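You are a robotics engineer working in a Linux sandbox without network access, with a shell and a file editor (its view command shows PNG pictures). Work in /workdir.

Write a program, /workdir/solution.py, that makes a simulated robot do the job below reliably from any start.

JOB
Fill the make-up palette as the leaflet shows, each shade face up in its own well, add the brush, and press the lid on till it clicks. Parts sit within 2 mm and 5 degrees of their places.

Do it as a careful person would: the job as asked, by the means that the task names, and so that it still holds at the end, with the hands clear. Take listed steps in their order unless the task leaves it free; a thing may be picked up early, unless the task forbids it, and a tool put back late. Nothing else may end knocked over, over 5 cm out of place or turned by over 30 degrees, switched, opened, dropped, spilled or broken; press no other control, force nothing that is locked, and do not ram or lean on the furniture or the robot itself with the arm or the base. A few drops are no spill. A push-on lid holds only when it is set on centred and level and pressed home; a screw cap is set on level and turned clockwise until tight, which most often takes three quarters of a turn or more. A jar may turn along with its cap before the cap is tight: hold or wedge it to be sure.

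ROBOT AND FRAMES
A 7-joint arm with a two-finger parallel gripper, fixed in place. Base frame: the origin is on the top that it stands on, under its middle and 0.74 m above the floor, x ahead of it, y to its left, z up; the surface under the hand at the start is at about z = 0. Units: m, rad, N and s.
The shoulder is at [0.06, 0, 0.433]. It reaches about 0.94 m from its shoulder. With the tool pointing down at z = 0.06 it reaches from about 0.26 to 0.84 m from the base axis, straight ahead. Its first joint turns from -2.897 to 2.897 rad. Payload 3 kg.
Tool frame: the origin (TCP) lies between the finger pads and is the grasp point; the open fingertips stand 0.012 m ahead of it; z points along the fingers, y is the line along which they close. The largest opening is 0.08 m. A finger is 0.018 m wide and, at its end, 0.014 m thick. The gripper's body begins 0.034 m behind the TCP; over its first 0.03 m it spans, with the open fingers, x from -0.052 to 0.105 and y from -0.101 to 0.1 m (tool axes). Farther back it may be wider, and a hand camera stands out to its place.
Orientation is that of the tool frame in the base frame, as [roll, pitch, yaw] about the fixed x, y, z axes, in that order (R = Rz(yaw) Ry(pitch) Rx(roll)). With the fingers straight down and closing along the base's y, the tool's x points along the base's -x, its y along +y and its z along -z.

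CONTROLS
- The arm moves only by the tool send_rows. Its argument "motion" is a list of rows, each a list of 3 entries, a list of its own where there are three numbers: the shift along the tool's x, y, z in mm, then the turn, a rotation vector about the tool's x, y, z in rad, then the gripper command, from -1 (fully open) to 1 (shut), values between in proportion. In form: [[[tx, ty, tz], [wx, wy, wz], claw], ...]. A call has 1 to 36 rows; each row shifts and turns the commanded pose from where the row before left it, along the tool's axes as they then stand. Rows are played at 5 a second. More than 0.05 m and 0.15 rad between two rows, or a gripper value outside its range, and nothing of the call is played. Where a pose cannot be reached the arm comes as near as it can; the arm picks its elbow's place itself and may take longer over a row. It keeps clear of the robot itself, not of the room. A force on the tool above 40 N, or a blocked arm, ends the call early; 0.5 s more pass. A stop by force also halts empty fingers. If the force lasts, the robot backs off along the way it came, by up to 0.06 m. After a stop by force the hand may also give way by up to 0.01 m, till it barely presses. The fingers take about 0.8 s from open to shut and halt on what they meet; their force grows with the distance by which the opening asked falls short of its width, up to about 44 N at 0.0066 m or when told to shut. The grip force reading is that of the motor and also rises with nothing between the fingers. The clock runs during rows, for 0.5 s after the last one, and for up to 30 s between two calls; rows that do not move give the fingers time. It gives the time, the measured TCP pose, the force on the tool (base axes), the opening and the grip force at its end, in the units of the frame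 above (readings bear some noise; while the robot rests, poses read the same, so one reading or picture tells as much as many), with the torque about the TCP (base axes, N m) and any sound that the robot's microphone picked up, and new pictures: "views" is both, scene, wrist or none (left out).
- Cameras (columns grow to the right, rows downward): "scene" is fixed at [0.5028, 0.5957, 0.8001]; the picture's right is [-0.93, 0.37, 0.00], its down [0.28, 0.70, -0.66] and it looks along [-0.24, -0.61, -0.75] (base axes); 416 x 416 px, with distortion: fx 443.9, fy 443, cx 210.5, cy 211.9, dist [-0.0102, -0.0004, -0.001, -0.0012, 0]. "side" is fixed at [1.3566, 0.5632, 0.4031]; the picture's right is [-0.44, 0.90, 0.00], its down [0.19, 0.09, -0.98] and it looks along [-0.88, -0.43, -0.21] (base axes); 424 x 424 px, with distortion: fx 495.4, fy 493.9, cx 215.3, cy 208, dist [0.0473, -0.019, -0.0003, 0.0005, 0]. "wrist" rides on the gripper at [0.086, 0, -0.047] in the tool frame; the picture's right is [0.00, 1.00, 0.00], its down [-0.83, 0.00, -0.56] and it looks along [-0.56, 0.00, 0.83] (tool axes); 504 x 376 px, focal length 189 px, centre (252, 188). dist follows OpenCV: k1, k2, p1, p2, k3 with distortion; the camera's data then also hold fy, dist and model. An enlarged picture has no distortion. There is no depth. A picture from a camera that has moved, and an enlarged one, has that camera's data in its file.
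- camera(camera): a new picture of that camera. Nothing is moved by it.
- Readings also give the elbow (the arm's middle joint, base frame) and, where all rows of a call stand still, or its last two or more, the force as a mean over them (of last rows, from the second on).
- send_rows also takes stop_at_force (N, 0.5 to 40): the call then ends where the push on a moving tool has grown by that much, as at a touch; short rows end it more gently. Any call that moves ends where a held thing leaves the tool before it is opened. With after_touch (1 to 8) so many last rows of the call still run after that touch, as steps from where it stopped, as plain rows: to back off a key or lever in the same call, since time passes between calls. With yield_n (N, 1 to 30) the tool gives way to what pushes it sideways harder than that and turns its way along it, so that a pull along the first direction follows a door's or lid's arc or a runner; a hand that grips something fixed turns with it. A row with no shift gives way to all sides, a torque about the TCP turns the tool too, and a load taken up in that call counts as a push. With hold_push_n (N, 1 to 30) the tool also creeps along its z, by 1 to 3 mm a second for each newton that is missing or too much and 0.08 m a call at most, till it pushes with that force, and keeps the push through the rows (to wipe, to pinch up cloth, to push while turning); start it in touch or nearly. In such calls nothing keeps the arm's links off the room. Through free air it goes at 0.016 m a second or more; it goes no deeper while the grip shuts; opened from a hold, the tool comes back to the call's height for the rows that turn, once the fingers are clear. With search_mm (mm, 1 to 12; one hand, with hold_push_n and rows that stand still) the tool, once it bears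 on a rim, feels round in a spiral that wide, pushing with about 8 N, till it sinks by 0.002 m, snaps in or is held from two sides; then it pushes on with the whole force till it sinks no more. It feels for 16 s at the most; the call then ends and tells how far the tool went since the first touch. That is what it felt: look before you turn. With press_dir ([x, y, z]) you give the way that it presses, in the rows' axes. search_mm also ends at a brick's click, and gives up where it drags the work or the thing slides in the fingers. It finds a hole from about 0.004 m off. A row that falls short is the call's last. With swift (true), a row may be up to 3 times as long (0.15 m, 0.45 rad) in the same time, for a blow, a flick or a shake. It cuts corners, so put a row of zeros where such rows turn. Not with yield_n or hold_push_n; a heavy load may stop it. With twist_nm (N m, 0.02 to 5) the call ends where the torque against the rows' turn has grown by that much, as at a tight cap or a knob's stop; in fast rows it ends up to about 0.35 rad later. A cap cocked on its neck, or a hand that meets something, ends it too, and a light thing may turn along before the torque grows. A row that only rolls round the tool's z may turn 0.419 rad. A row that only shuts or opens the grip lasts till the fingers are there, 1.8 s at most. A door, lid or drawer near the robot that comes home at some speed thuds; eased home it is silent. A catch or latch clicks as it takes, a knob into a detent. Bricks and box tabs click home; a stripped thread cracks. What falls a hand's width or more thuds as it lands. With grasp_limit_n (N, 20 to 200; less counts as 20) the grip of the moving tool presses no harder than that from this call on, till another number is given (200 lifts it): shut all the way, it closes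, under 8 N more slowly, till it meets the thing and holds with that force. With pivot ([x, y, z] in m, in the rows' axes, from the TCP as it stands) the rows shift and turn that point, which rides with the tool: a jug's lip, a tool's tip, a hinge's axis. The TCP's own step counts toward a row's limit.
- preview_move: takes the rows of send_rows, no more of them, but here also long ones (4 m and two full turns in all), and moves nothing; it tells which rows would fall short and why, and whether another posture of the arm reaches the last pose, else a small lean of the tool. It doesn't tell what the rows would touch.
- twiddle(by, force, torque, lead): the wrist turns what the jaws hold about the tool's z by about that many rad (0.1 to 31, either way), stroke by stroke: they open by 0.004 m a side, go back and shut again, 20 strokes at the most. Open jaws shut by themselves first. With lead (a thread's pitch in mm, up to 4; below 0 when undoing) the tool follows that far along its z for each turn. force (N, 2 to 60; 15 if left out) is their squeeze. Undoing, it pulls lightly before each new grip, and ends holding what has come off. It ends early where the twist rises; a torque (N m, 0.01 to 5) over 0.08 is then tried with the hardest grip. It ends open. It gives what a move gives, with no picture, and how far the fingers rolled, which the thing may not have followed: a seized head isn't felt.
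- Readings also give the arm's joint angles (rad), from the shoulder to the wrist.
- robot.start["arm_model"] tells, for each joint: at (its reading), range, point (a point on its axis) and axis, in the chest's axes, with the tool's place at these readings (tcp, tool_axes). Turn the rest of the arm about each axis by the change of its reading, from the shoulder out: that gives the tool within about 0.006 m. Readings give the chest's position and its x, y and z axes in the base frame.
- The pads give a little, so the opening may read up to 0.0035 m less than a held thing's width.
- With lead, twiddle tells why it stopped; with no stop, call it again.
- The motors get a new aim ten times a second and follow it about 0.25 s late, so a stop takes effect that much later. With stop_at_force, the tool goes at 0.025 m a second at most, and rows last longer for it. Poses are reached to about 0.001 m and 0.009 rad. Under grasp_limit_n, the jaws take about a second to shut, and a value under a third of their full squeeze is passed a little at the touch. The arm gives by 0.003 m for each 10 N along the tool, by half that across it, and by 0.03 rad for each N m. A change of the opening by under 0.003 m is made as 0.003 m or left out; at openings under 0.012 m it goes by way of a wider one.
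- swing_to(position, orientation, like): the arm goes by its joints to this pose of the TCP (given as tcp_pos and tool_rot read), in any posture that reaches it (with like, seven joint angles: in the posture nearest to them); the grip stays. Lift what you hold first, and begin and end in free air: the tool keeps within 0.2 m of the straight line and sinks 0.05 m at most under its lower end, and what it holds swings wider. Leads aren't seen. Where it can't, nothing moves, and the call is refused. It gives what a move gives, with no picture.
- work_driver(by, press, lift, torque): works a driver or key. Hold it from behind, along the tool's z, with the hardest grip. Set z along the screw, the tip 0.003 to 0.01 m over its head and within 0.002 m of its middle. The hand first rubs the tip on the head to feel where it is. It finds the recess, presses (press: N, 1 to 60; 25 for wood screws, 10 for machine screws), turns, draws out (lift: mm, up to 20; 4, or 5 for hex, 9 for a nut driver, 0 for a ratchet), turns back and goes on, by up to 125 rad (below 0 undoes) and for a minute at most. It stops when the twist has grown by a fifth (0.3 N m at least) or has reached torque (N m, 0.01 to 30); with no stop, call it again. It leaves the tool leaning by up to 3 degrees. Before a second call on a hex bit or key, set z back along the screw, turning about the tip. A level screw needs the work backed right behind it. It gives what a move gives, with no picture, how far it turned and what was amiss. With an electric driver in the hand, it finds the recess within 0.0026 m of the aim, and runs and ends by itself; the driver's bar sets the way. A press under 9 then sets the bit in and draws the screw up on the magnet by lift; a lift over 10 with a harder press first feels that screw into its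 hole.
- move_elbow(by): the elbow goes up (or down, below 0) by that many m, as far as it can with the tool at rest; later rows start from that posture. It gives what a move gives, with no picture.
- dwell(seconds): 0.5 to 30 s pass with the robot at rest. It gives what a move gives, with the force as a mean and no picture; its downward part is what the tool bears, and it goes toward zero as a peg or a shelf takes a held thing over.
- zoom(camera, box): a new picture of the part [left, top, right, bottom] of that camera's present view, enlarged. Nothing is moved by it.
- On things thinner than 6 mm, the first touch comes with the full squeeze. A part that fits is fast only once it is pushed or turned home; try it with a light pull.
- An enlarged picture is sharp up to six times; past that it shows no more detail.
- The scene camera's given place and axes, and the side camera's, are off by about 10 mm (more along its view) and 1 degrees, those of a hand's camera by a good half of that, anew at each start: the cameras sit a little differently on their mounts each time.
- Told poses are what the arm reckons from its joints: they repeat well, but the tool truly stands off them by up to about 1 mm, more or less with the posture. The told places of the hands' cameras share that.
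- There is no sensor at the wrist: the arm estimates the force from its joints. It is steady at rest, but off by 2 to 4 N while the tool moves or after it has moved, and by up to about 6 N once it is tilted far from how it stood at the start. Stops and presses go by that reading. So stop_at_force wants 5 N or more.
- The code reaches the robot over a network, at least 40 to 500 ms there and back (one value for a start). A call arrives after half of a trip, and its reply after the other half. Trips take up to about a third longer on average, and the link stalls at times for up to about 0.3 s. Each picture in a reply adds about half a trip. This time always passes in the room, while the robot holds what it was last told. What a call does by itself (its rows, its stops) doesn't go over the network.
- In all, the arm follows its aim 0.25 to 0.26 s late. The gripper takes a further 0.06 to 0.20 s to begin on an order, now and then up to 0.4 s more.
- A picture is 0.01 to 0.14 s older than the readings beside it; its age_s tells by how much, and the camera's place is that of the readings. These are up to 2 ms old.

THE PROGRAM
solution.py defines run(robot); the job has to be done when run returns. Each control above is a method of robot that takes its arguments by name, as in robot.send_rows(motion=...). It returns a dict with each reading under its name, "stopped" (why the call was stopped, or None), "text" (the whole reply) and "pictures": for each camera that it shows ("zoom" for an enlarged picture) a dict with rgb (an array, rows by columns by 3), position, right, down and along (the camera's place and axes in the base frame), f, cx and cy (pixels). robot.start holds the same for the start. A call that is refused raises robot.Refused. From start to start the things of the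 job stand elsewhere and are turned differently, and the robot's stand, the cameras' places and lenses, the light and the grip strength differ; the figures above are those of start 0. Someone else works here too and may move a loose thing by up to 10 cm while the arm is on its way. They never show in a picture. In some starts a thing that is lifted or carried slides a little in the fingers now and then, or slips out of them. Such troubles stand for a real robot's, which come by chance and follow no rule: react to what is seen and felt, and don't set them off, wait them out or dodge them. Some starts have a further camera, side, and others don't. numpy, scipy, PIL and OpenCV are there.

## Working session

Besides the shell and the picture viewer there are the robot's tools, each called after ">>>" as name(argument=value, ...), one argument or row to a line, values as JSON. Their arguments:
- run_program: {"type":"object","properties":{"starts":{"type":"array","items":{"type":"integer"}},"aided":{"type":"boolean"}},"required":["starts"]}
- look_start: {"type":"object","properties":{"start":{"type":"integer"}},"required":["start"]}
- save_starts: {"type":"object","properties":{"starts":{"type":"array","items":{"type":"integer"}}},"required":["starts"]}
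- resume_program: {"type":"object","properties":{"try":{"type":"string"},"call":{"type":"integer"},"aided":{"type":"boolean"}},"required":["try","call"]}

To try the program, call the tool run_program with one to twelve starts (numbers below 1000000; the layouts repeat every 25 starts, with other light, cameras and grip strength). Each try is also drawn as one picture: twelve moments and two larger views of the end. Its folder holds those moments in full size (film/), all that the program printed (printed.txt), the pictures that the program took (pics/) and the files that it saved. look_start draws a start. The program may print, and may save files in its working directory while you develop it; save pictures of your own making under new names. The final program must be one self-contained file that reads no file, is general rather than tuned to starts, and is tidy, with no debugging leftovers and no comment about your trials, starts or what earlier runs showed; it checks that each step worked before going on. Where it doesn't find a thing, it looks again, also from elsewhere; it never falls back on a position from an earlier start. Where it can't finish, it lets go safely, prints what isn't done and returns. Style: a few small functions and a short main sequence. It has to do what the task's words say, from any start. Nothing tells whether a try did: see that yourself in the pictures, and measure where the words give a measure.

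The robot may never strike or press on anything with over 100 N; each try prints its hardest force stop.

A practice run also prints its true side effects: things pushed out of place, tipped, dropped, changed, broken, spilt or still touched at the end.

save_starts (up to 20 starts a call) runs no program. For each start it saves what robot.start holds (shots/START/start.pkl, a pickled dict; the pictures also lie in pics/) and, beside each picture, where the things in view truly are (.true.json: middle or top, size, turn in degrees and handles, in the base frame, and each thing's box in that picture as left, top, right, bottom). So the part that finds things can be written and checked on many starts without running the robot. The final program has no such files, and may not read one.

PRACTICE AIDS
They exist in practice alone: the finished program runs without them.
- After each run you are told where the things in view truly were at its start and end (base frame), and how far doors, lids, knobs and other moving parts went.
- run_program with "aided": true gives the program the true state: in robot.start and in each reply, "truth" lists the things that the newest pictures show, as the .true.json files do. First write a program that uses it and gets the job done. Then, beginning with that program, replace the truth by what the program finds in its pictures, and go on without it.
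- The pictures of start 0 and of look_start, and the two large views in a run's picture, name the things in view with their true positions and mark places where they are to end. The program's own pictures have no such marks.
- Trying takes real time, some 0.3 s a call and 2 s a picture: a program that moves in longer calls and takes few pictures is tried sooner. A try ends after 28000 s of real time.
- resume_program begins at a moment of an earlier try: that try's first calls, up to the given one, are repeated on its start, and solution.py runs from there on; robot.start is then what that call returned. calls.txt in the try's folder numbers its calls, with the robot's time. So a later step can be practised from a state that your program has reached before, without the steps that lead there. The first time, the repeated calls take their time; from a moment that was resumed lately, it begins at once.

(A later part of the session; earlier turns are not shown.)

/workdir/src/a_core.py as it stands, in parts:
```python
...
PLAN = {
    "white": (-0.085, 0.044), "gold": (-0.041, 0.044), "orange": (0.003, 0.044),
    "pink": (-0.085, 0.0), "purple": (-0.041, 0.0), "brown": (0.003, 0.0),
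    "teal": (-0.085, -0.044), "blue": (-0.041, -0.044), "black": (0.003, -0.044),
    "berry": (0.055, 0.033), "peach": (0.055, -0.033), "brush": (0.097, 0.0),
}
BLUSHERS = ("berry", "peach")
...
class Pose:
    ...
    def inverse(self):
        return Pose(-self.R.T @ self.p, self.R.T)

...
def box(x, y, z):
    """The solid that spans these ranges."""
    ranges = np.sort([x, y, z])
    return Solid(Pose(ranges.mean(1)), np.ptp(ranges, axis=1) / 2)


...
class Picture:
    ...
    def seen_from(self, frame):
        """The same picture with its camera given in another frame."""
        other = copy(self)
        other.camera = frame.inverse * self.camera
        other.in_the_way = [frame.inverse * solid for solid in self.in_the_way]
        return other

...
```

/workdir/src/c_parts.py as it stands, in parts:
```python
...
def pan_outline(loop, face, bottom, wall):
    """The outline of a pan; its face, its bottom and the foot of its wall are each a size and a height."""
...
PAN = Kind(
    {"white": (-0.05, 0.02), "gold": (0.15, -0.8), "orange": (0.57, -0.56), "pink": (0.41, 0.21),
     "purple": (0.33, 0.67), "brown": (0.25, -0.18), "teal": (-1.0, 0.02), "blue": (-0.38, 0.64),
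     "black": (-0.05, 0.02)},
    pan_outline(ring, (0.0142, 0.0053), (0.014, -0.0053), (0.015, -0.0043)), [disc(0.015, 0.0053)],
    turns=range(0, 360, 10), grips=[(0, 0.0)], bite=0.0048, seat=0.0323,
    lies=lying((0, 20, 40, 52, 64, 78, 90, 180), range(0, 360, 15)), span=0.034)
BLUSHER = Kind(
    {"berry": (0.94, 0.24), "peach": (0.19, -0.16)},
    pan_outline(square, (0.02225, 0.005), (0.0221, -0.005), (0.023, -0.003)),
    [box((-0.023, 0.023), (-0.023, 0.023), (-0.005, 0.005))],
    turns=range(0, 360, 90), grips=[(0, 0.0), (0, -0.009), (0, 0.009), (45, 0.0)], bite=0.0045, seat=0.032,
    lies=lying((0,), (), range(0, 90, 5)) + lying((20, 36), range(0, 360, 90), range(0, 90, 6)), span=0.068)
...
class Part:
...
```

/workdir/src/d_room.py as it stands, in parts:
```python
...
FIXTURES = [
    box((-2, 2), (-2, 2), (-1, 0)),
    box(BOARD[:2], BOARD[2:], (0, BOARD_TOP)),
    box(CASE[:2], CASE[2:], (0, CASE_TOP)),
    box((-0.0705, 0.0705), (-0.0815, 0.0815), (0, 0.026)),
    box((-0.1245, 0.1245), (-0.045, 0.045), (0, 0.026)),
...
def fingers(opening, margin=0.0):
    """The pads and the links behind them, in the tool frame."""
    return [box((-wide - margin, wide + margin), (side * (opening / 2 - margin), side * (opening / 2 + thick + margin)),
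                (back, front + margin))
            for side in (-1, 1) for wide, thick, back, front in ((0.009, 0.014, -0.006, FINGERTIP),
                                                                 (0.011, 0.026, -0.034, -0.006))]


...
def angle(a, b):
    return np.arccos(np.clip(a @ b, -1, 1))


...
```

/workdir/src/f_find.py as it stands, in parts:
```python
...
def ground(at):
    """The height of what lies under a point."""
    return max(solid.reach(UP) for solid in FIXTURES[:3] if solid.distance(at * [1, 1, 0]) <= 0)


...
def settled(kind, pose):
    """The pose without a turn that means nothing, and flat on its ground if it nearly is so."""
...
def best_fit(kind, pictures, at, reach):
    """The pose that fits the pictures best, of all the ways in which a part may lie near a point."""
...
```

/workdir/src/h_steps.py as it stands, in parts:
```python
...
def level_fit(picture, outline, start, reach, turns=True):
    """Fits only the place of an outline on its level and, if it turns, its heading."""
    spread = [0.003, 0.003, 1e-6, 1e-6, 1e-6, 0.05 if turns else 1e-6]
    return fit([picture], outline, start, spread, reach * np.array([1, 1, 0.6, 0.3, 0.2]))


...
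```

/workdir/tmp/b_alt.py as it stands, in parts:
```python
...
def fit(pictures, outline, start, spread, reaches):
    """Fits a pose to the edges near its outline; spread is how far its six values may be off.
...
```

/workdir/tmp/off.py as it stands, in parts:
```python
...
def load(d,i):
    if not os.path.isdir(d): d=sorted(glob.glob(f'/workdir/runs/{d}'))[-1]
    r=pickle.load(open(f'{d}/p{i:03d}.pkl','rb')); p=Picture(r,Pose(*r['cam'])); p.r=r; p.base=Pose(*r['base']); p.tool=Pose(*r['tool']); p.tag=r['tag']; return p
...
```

View /workdir/tmp/m.png

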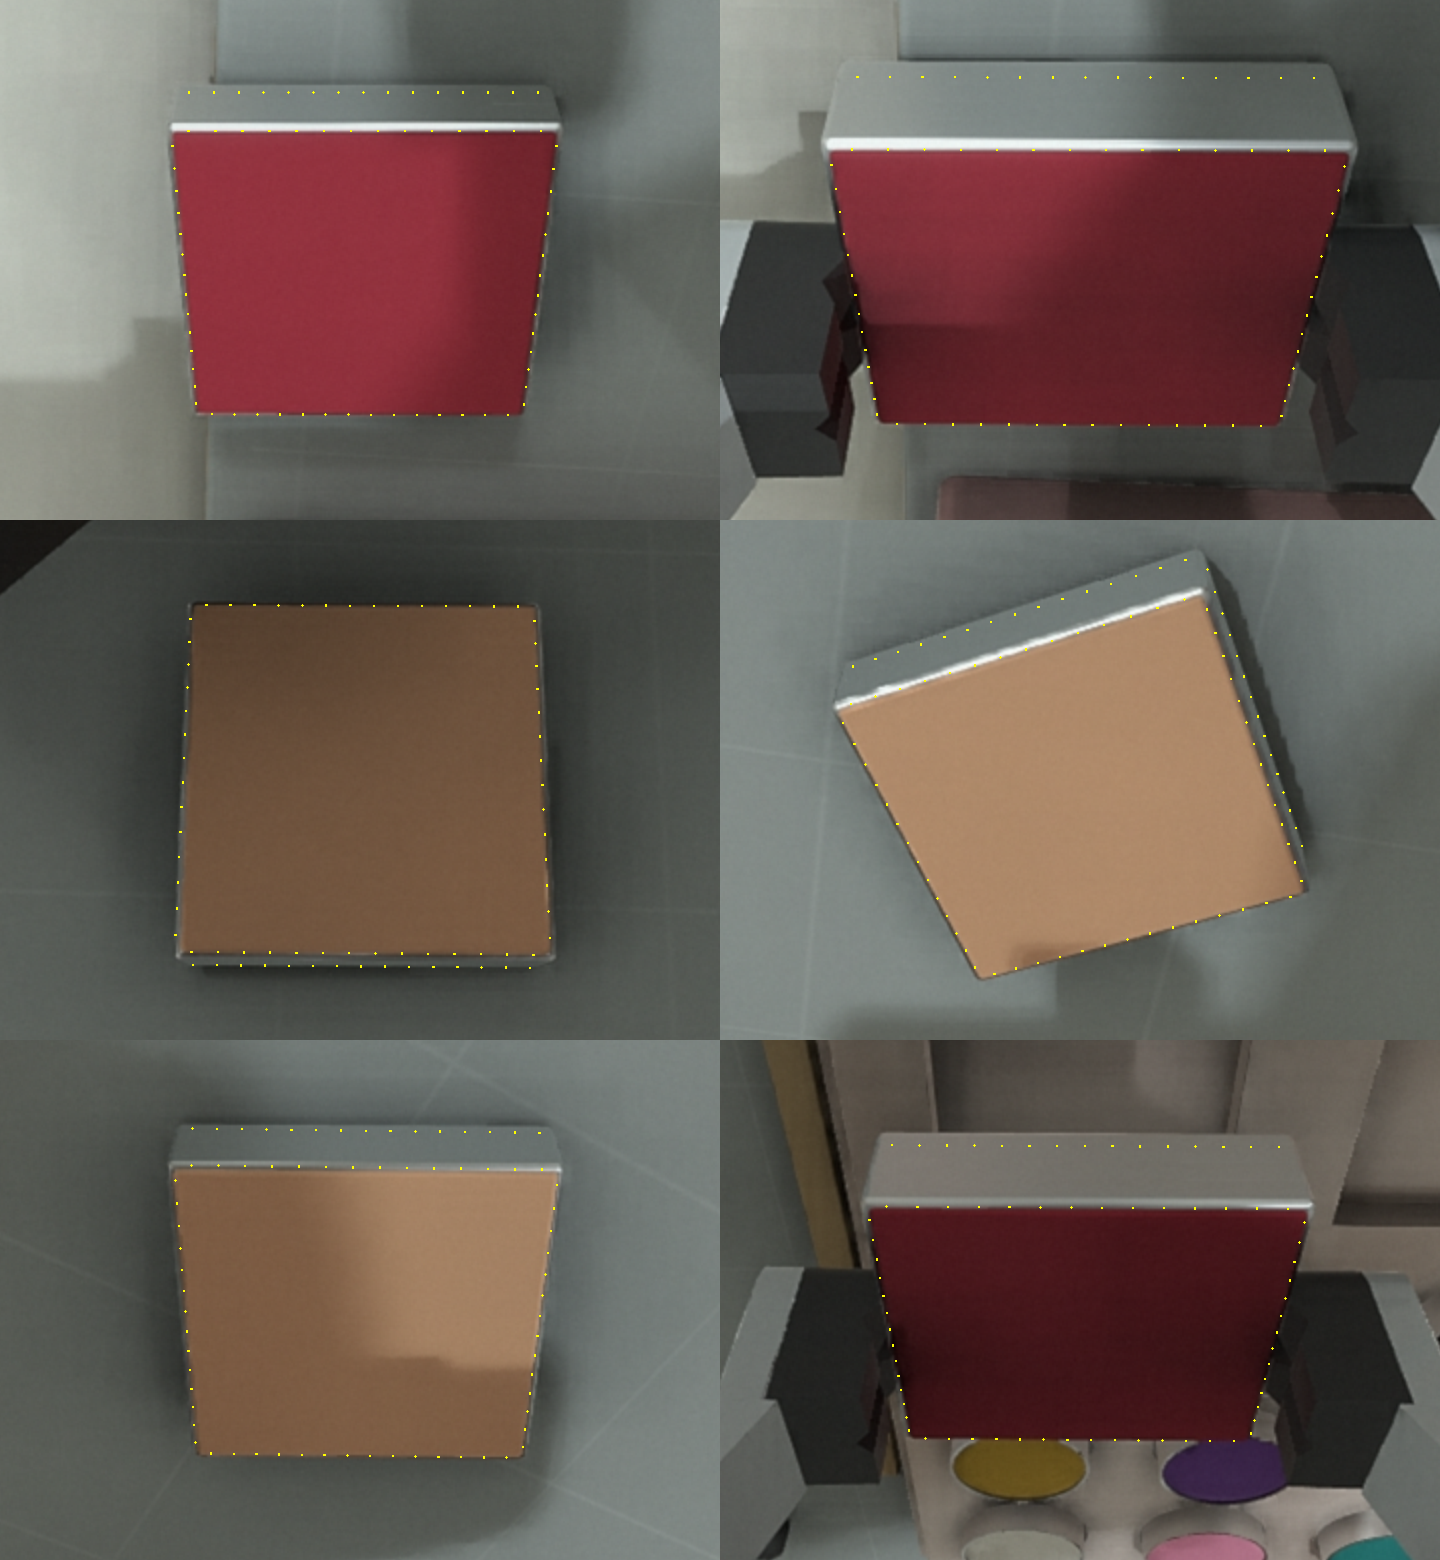

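```bash
cd /workdir; python3 - <<'E'
s=open('src/c_parts.py').read()
s=s.replace('''pan_outline(square, (0.02225, 0.005), (0.0221, -0.005), (0.023, -0.003)),
    [box((-0.023, 0.023), (-0.023, 0.023), (-0.005, 0.005))],''','''pan_outline(square, (0.02225, 0.0053), (0.022, -0.0053), (0.0229, -0.0046)),
    [box((-0.023, 0.023), (-0.023, 0.023), (-0.0053, 0.0053))],''').replace("bite=0.0045, seat=0.032,","bite=0.0048, seat=0.0323,")
open('src/c_parts.py','w').write(s)
E
sed -i 's/,.chamfer.,round(chamfer_score(g,p2),2))/)/' tmp/w2.py; time python3 tmp/w2.py
```

```text
55 white  90 first [-5.2 17.5 13.9] 67 0.26
      [-9.3 27.3 -5.4] 50 0.23 end -0.27 face/bottom 0.2 0.21
      [-8.  30.9 -2.5] 61 0.39 end 0.29 face/bottom 0.15 0.13
      [-2.8 16.4 20.6] 67 0.35 end 0.99 face/bottom 0.06 0.03
      [-7.8 29.  -1.6] 66 0.17 end 0.26 face/bottom 0.19 0.14
61 white  49 first [ 2.7 -0.4 -0.1] 22 0.37
      [ 1.9 -0.   0.5] 50 0.6 end -0.3 face/bottom 0.36 0.27
      [ 1.4 -0.3  1.7] 49 0.66 end 0.04 face/bottom 0.75 0.53
      [ 1.3 -0.2  1.2] 45 0.41 end -0.07 face/bottom 0.59 0.31
      [ 1.6 -0.3  1.6] 50 0.57 end 0.24 face/bottom 0.64 0.33
63 white  0 first [ 1.1 -0.3  0.2] 1 0.76
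      [ 0.6 -0.3 -0.2] 2 0.62 end 0.57 face/bottom 0.59 0.6
      [ 0.8 -0.3 -0.3] 0 0.76 end 0.54 face/bottom 0.83 0.48
      [ 0.5 -0.3 -0.7] 1 0.58 end 0.53 face/bottom 0.59 0.61
      [ 0.7 -0.7 -0.9] 0 0.52 end 0.54 face/bottom 0.44 0.56
63 brown  90 first [1.5 0.6 0.1] 90 0.86
      [1.1 0.3 0.2] 90 0.83 end -0.72 face/bottom 0.5 0.8
      [1.3 0.6 0.1] 90 0.87 end -0.55 face/bottom 0.31 0.88
      [1.4 0.8 0.4] 90 0.89 end 0.55 face/bottom 0.92 0.47
      [1.3 0.6 0.7] 90 0.86 end 0.84 face/bottom 0.91 0.54
64 white  177 first [-0.9 -0.5  2.9] 4 0.45
      [-0.8  0.1  1.7] 177 0.67 end -0.5 face/bottom 0.57 0.85
      [-0.8 -0.   1.5] 177 0.64 end -0.55 face/bottom 0.36 0.8
      [-0.9 -0.3  1.1] 177 0.74 end -0.57 face/bottom 0.32 0.94
      [-0.8 -0.2  1.5] 177 0.65 end -0.66 face/bottom 0.49 0.77
69 white  0 first [ 0.8 -0.1 -0.8] 1 0.75
      [ 0.3 -0.3 -0.5] 2 0.63 end 0.58 face/bottom 0.59 0.57
      [ 0.7 -0.3 -0.8] 0 0.73 end 0.55 face/bottom 0.8 0.49
      [ 0.4 -0.4 -0.7] 0 0.62 end 0.55 face/bottom 0.6 0.47
      [ 0.5 -0.5 -0.6] 0 0.69 end 0.55 face/bottom 0.71 0.5
69 brown  177 first [-0.1 -0.2  1.9] 177 0.85
      [ 0.3 -0.7  1. ] 177 0.82 end -0.57 face/bottom 0.43 0.83
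      [ 0.2 -0.8  1.3] 177 0.86 end -0.53 face/bottom 0.28 0.89
      [ 0.3 -0.8  1.1] 177 0.85 end -0.51 face/bottom 0.54 0.85
      [ 0.2 -1.2  1.1] 177 0.87 end -0.85 face/bottom 0.57 0.9
71 orange 177 first [ 1.  -1.1  1.6] 6 0.71
      [0.5 0.  1.1] 177 0.84 end -0.57 face/bottom 0.32 0.88
      [ 0.4 -0.4  1.3] 177 0.86 end -0.53 face/bottom 0.39 0.87
      [ 0.4 -0.6  1.5] 177 0.88 end -0.49 face/bottom 0.43 0.9
      [ 0.8 -0.3  1.4] 177 0.88 end -0.5 face/bottom 0.4 0.93
84 white  177 first [ 0.7 -0.   2.3] 4 0.65
      [1.  0.1 1.1] 177 0.8 end -0.58 face/bottom 0.39 0.87
      [1.5 0.6 0.9] 177 0.83 end -0.54 face/bottom 0.48 0.91
      [1.1 0.8 1. ] 177 0.82 end -0.5 face/bottom 0.35 0.91
      [0.8 0.9 1.4] 177 0.77 end -0.53 face/bottom 0.54 0.86
84 purple 177 first [ 0.7 -0.9  2.3] 3 0.58
      [1.3 0.2 0.7] 3 0.49 end 0.72 face/bottom 0.49 0.76
      [0.5 0.1 0.6] 177 0.8 end -0.83 face/bottom 0.5 0.82
      [ 1.4 -0.3  1.2] 177 0.82 end -0.57 face/bottom 0.62 0.86
      [ 0.2 -0.2  0.9] 4 0.4 end 0.93 face/bottom 0.61 0.51
real	0m26.993s
user	0m26.806s
sys	0m0.100s
```

```bash
cd /workdir; cat > tmp/h1.py <<'E'
exec(open('/workdir/tmp/off.py').read())
np.set_printoptions(suppress=True,precision=2,linewidth=200)
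names=list(PLAN); ids=[38,43,48,53,58,63,68,73,78,83]
def fing(g): g.in_the_way=[g.tool*s for s in fingers(g.r['opening'],0.002)]; return g
for name,i in zip(names,ids):
    kind=BLUSHER if name in BLUSHERS else PAN
    pre,shut,hov,abv,aft=[fing(load('013_start8',i+k)) for k in range(5)]
    z=ground(pre.r['at'])+0.0053
    R=np.eye(3) if kind is PAN else best_fit(kind,[pre],pre.r['at'],0.01)[0].R
    p0=settled(kind,Pose(np.array([*pre.r['at'][:2],z]),R))
    a,s=level_fit(pre,kind.outline,p0,0.002,kind is not PAN)
    b,s2=level_fit(shut,kind.outline,a,0.002,kind is not PAN)
    hold=shut.tool.inverse*b
    out=[]
    for g in (shut,hov,abv):
        h,s3=fit([g.seen_from(g.tool)],kind.outline,hold,[0.002]*3+[0.05]*3,(0.002,0.0015,0.001,0.0005,0.0005))
        out+=[(h.p-hold.p)*1e3,round(np.degrees(angle(h.R[:,2],hold.R[:,2])),1),round(s3,2)]
    print(name,'pre-at',(a.p-p0.p)[:2]*1e3,round(s,2),'hold pre',shut.tool.inverse(a.p)*1e3,'shut',hold.p*1e3,round(s2,2))
    print('     free',*out)
    goal=Part(kind,None,name).goal
    aft.in_the_way.append(FIXTURES[2])
    h,s=fit([aft],kind.outline,goal,[0.002]*3+[0.05]*3,(0.003,0.002,0.001,0.0005,0.0005))
    print('     seated',(h.p-goal.p)*1e3,round(np.degrees(h.tilt),1),round(s,2))
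E
python3 tmp/h1.py
```

```text
white pre-at [ 0.57 -0.16] 0.73 hold pre [-0.17  0.31 11.9 ] shut [-0.87  0.6  11.9 ] 0.43
     free [-0.62  0.03  0.68] 0.6 0.74 [-0.37  0.21  1.56] 0.9 0.65 [ 0.23 -0.21  1.03] 0.6 0.84
     seated [ 0.58  0.34 -1.54] 2.0 0.55
gold pre-at [-0.02  0.06] 0.73 hold pre [-1.39  0.27 12.29] shut [-1.15  0.37 12.3 ] 0.64
     free [-0.1  -0.22  0.06] 0.9 0.71 [0.34 0.11 0.45] 1.3 0.71 [ 0.63 -0.08 -0.29] 0.7 0.92
     seated [1.1  0.44 0.72] 0.2 0.93
orange pre-at [-0.12  0.34] 0.75 hold pre [-0.76  0.14 12.3 ] shut [-0.91  0.59 12.3 ] 0.65
     free [-0.8   0.04  0.84] 0.6 0.94 [ 0.61 -0.05 -0.06] 0.4 0.95 [ 0.55 -0.16 -0.07] 0.3 0.96
     seated [ 1.23 -0.75  0.82] 0.2 0.97
pink pre-at [0.25 0.16] 0.75 hold pre [-0.86  0.04 11.8 ] shut [-1.01  0.88 11.8 ] 0.64
     free [ 0.08  0.18 -0.11] 0.8 0.73 [ 0.06 -0.3   0.21] 0.3 0.87 [ 0.18 -0.36  0.  ] 0.4 0.96
     seated [ 1.21 -0.08  0.72] 0.3 0.93
purple pre-at [-0.17 -0.22] 0.79 hold pre [-0.6   0.02 11.6 ] shut [-1.   0.7 11.6] 0.65
     free [0.06 0.26 0.  ] 1.2 0.67 [ 0.32 -0.14 -0.21] 0.3 0.82 [ 0.45 -0.03 -0.25] 0.4 0.99
     seated [ 0.59 -0.6   0.78] 0.2 0.96
brown pre-at [-0.27  0.13] 0.85 hold pre [-1.2  -0.38 12.2 ] shut [-1.06  0.51 12.2 ] 0.71
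     free [ 0.27  0.   -0.26] 0.2 0.99 [ 1.   -0.33 -0.31] 0.2 0.99 [ 0.96 -0.35 -0.31] 0.2 0.99
     seated [ 0.92 -0.72  0.58] 0.2 0.94
teal pre-at [0.28 0.24] 0.96 hold pre [-1.31 -0.05 11.9 ] shut [-2.    0.85 11.89] 0.69
     free [ 0.34 -0.03 -0.31] 0.2 0.99 [ 0.33 -0.2  -0.28] 0.4 0.85 [ 0.19 -0.17 -0.41] 0.4 0.99
     seated [ 1.38 -1.16  0.75] 0.2 0.96
blue pre-at [ 0.31 -0.1 ] 0.67 hold pre [-1.44  0.5  11.6 ] shut [-1.41  0.76 11.6 ] 0.36
     free [ 0.78 -0.04 -0.46] 0.0 0.58 [ 0.08  0.12 -0.49] 0.3 0.88 [ 0.69  0.06 -0.14] 0.3 0.99
     seated [ 1.83 -0.1   0.74] 0.2 0.94
black pre-at [0.1  0.38] 0.86 hold pre [-0.23  0.18 11.6 ] shut [-0.19  0.52 11.6 ] 0.75
     free [ 0.   -0.02 -0.05] 0.4 0.99 [-0.14  0.22 -0.12] 0.4 0.93 [-0.24  0.38 -0.14] 0.5 0.99
     seated [ 0.68 -0.99  0.78] 0.1 0.94
berry pre-at [-0.25  0.29] 0.92 hold pre [ 1.22  0.28 11.8 ] shut [ 1.23 -0.47 11.8 ] 0.71
     free [ 0.19 -0.07 -0.29] 0.3 0.93 [ 0.71  0.81 -0.84] 0.2 0.89 [ 0.63  0.98 -0.64] 0.3 0.89
     seated [ 0.7  -0.57  0.21] 0.3 0.98
```

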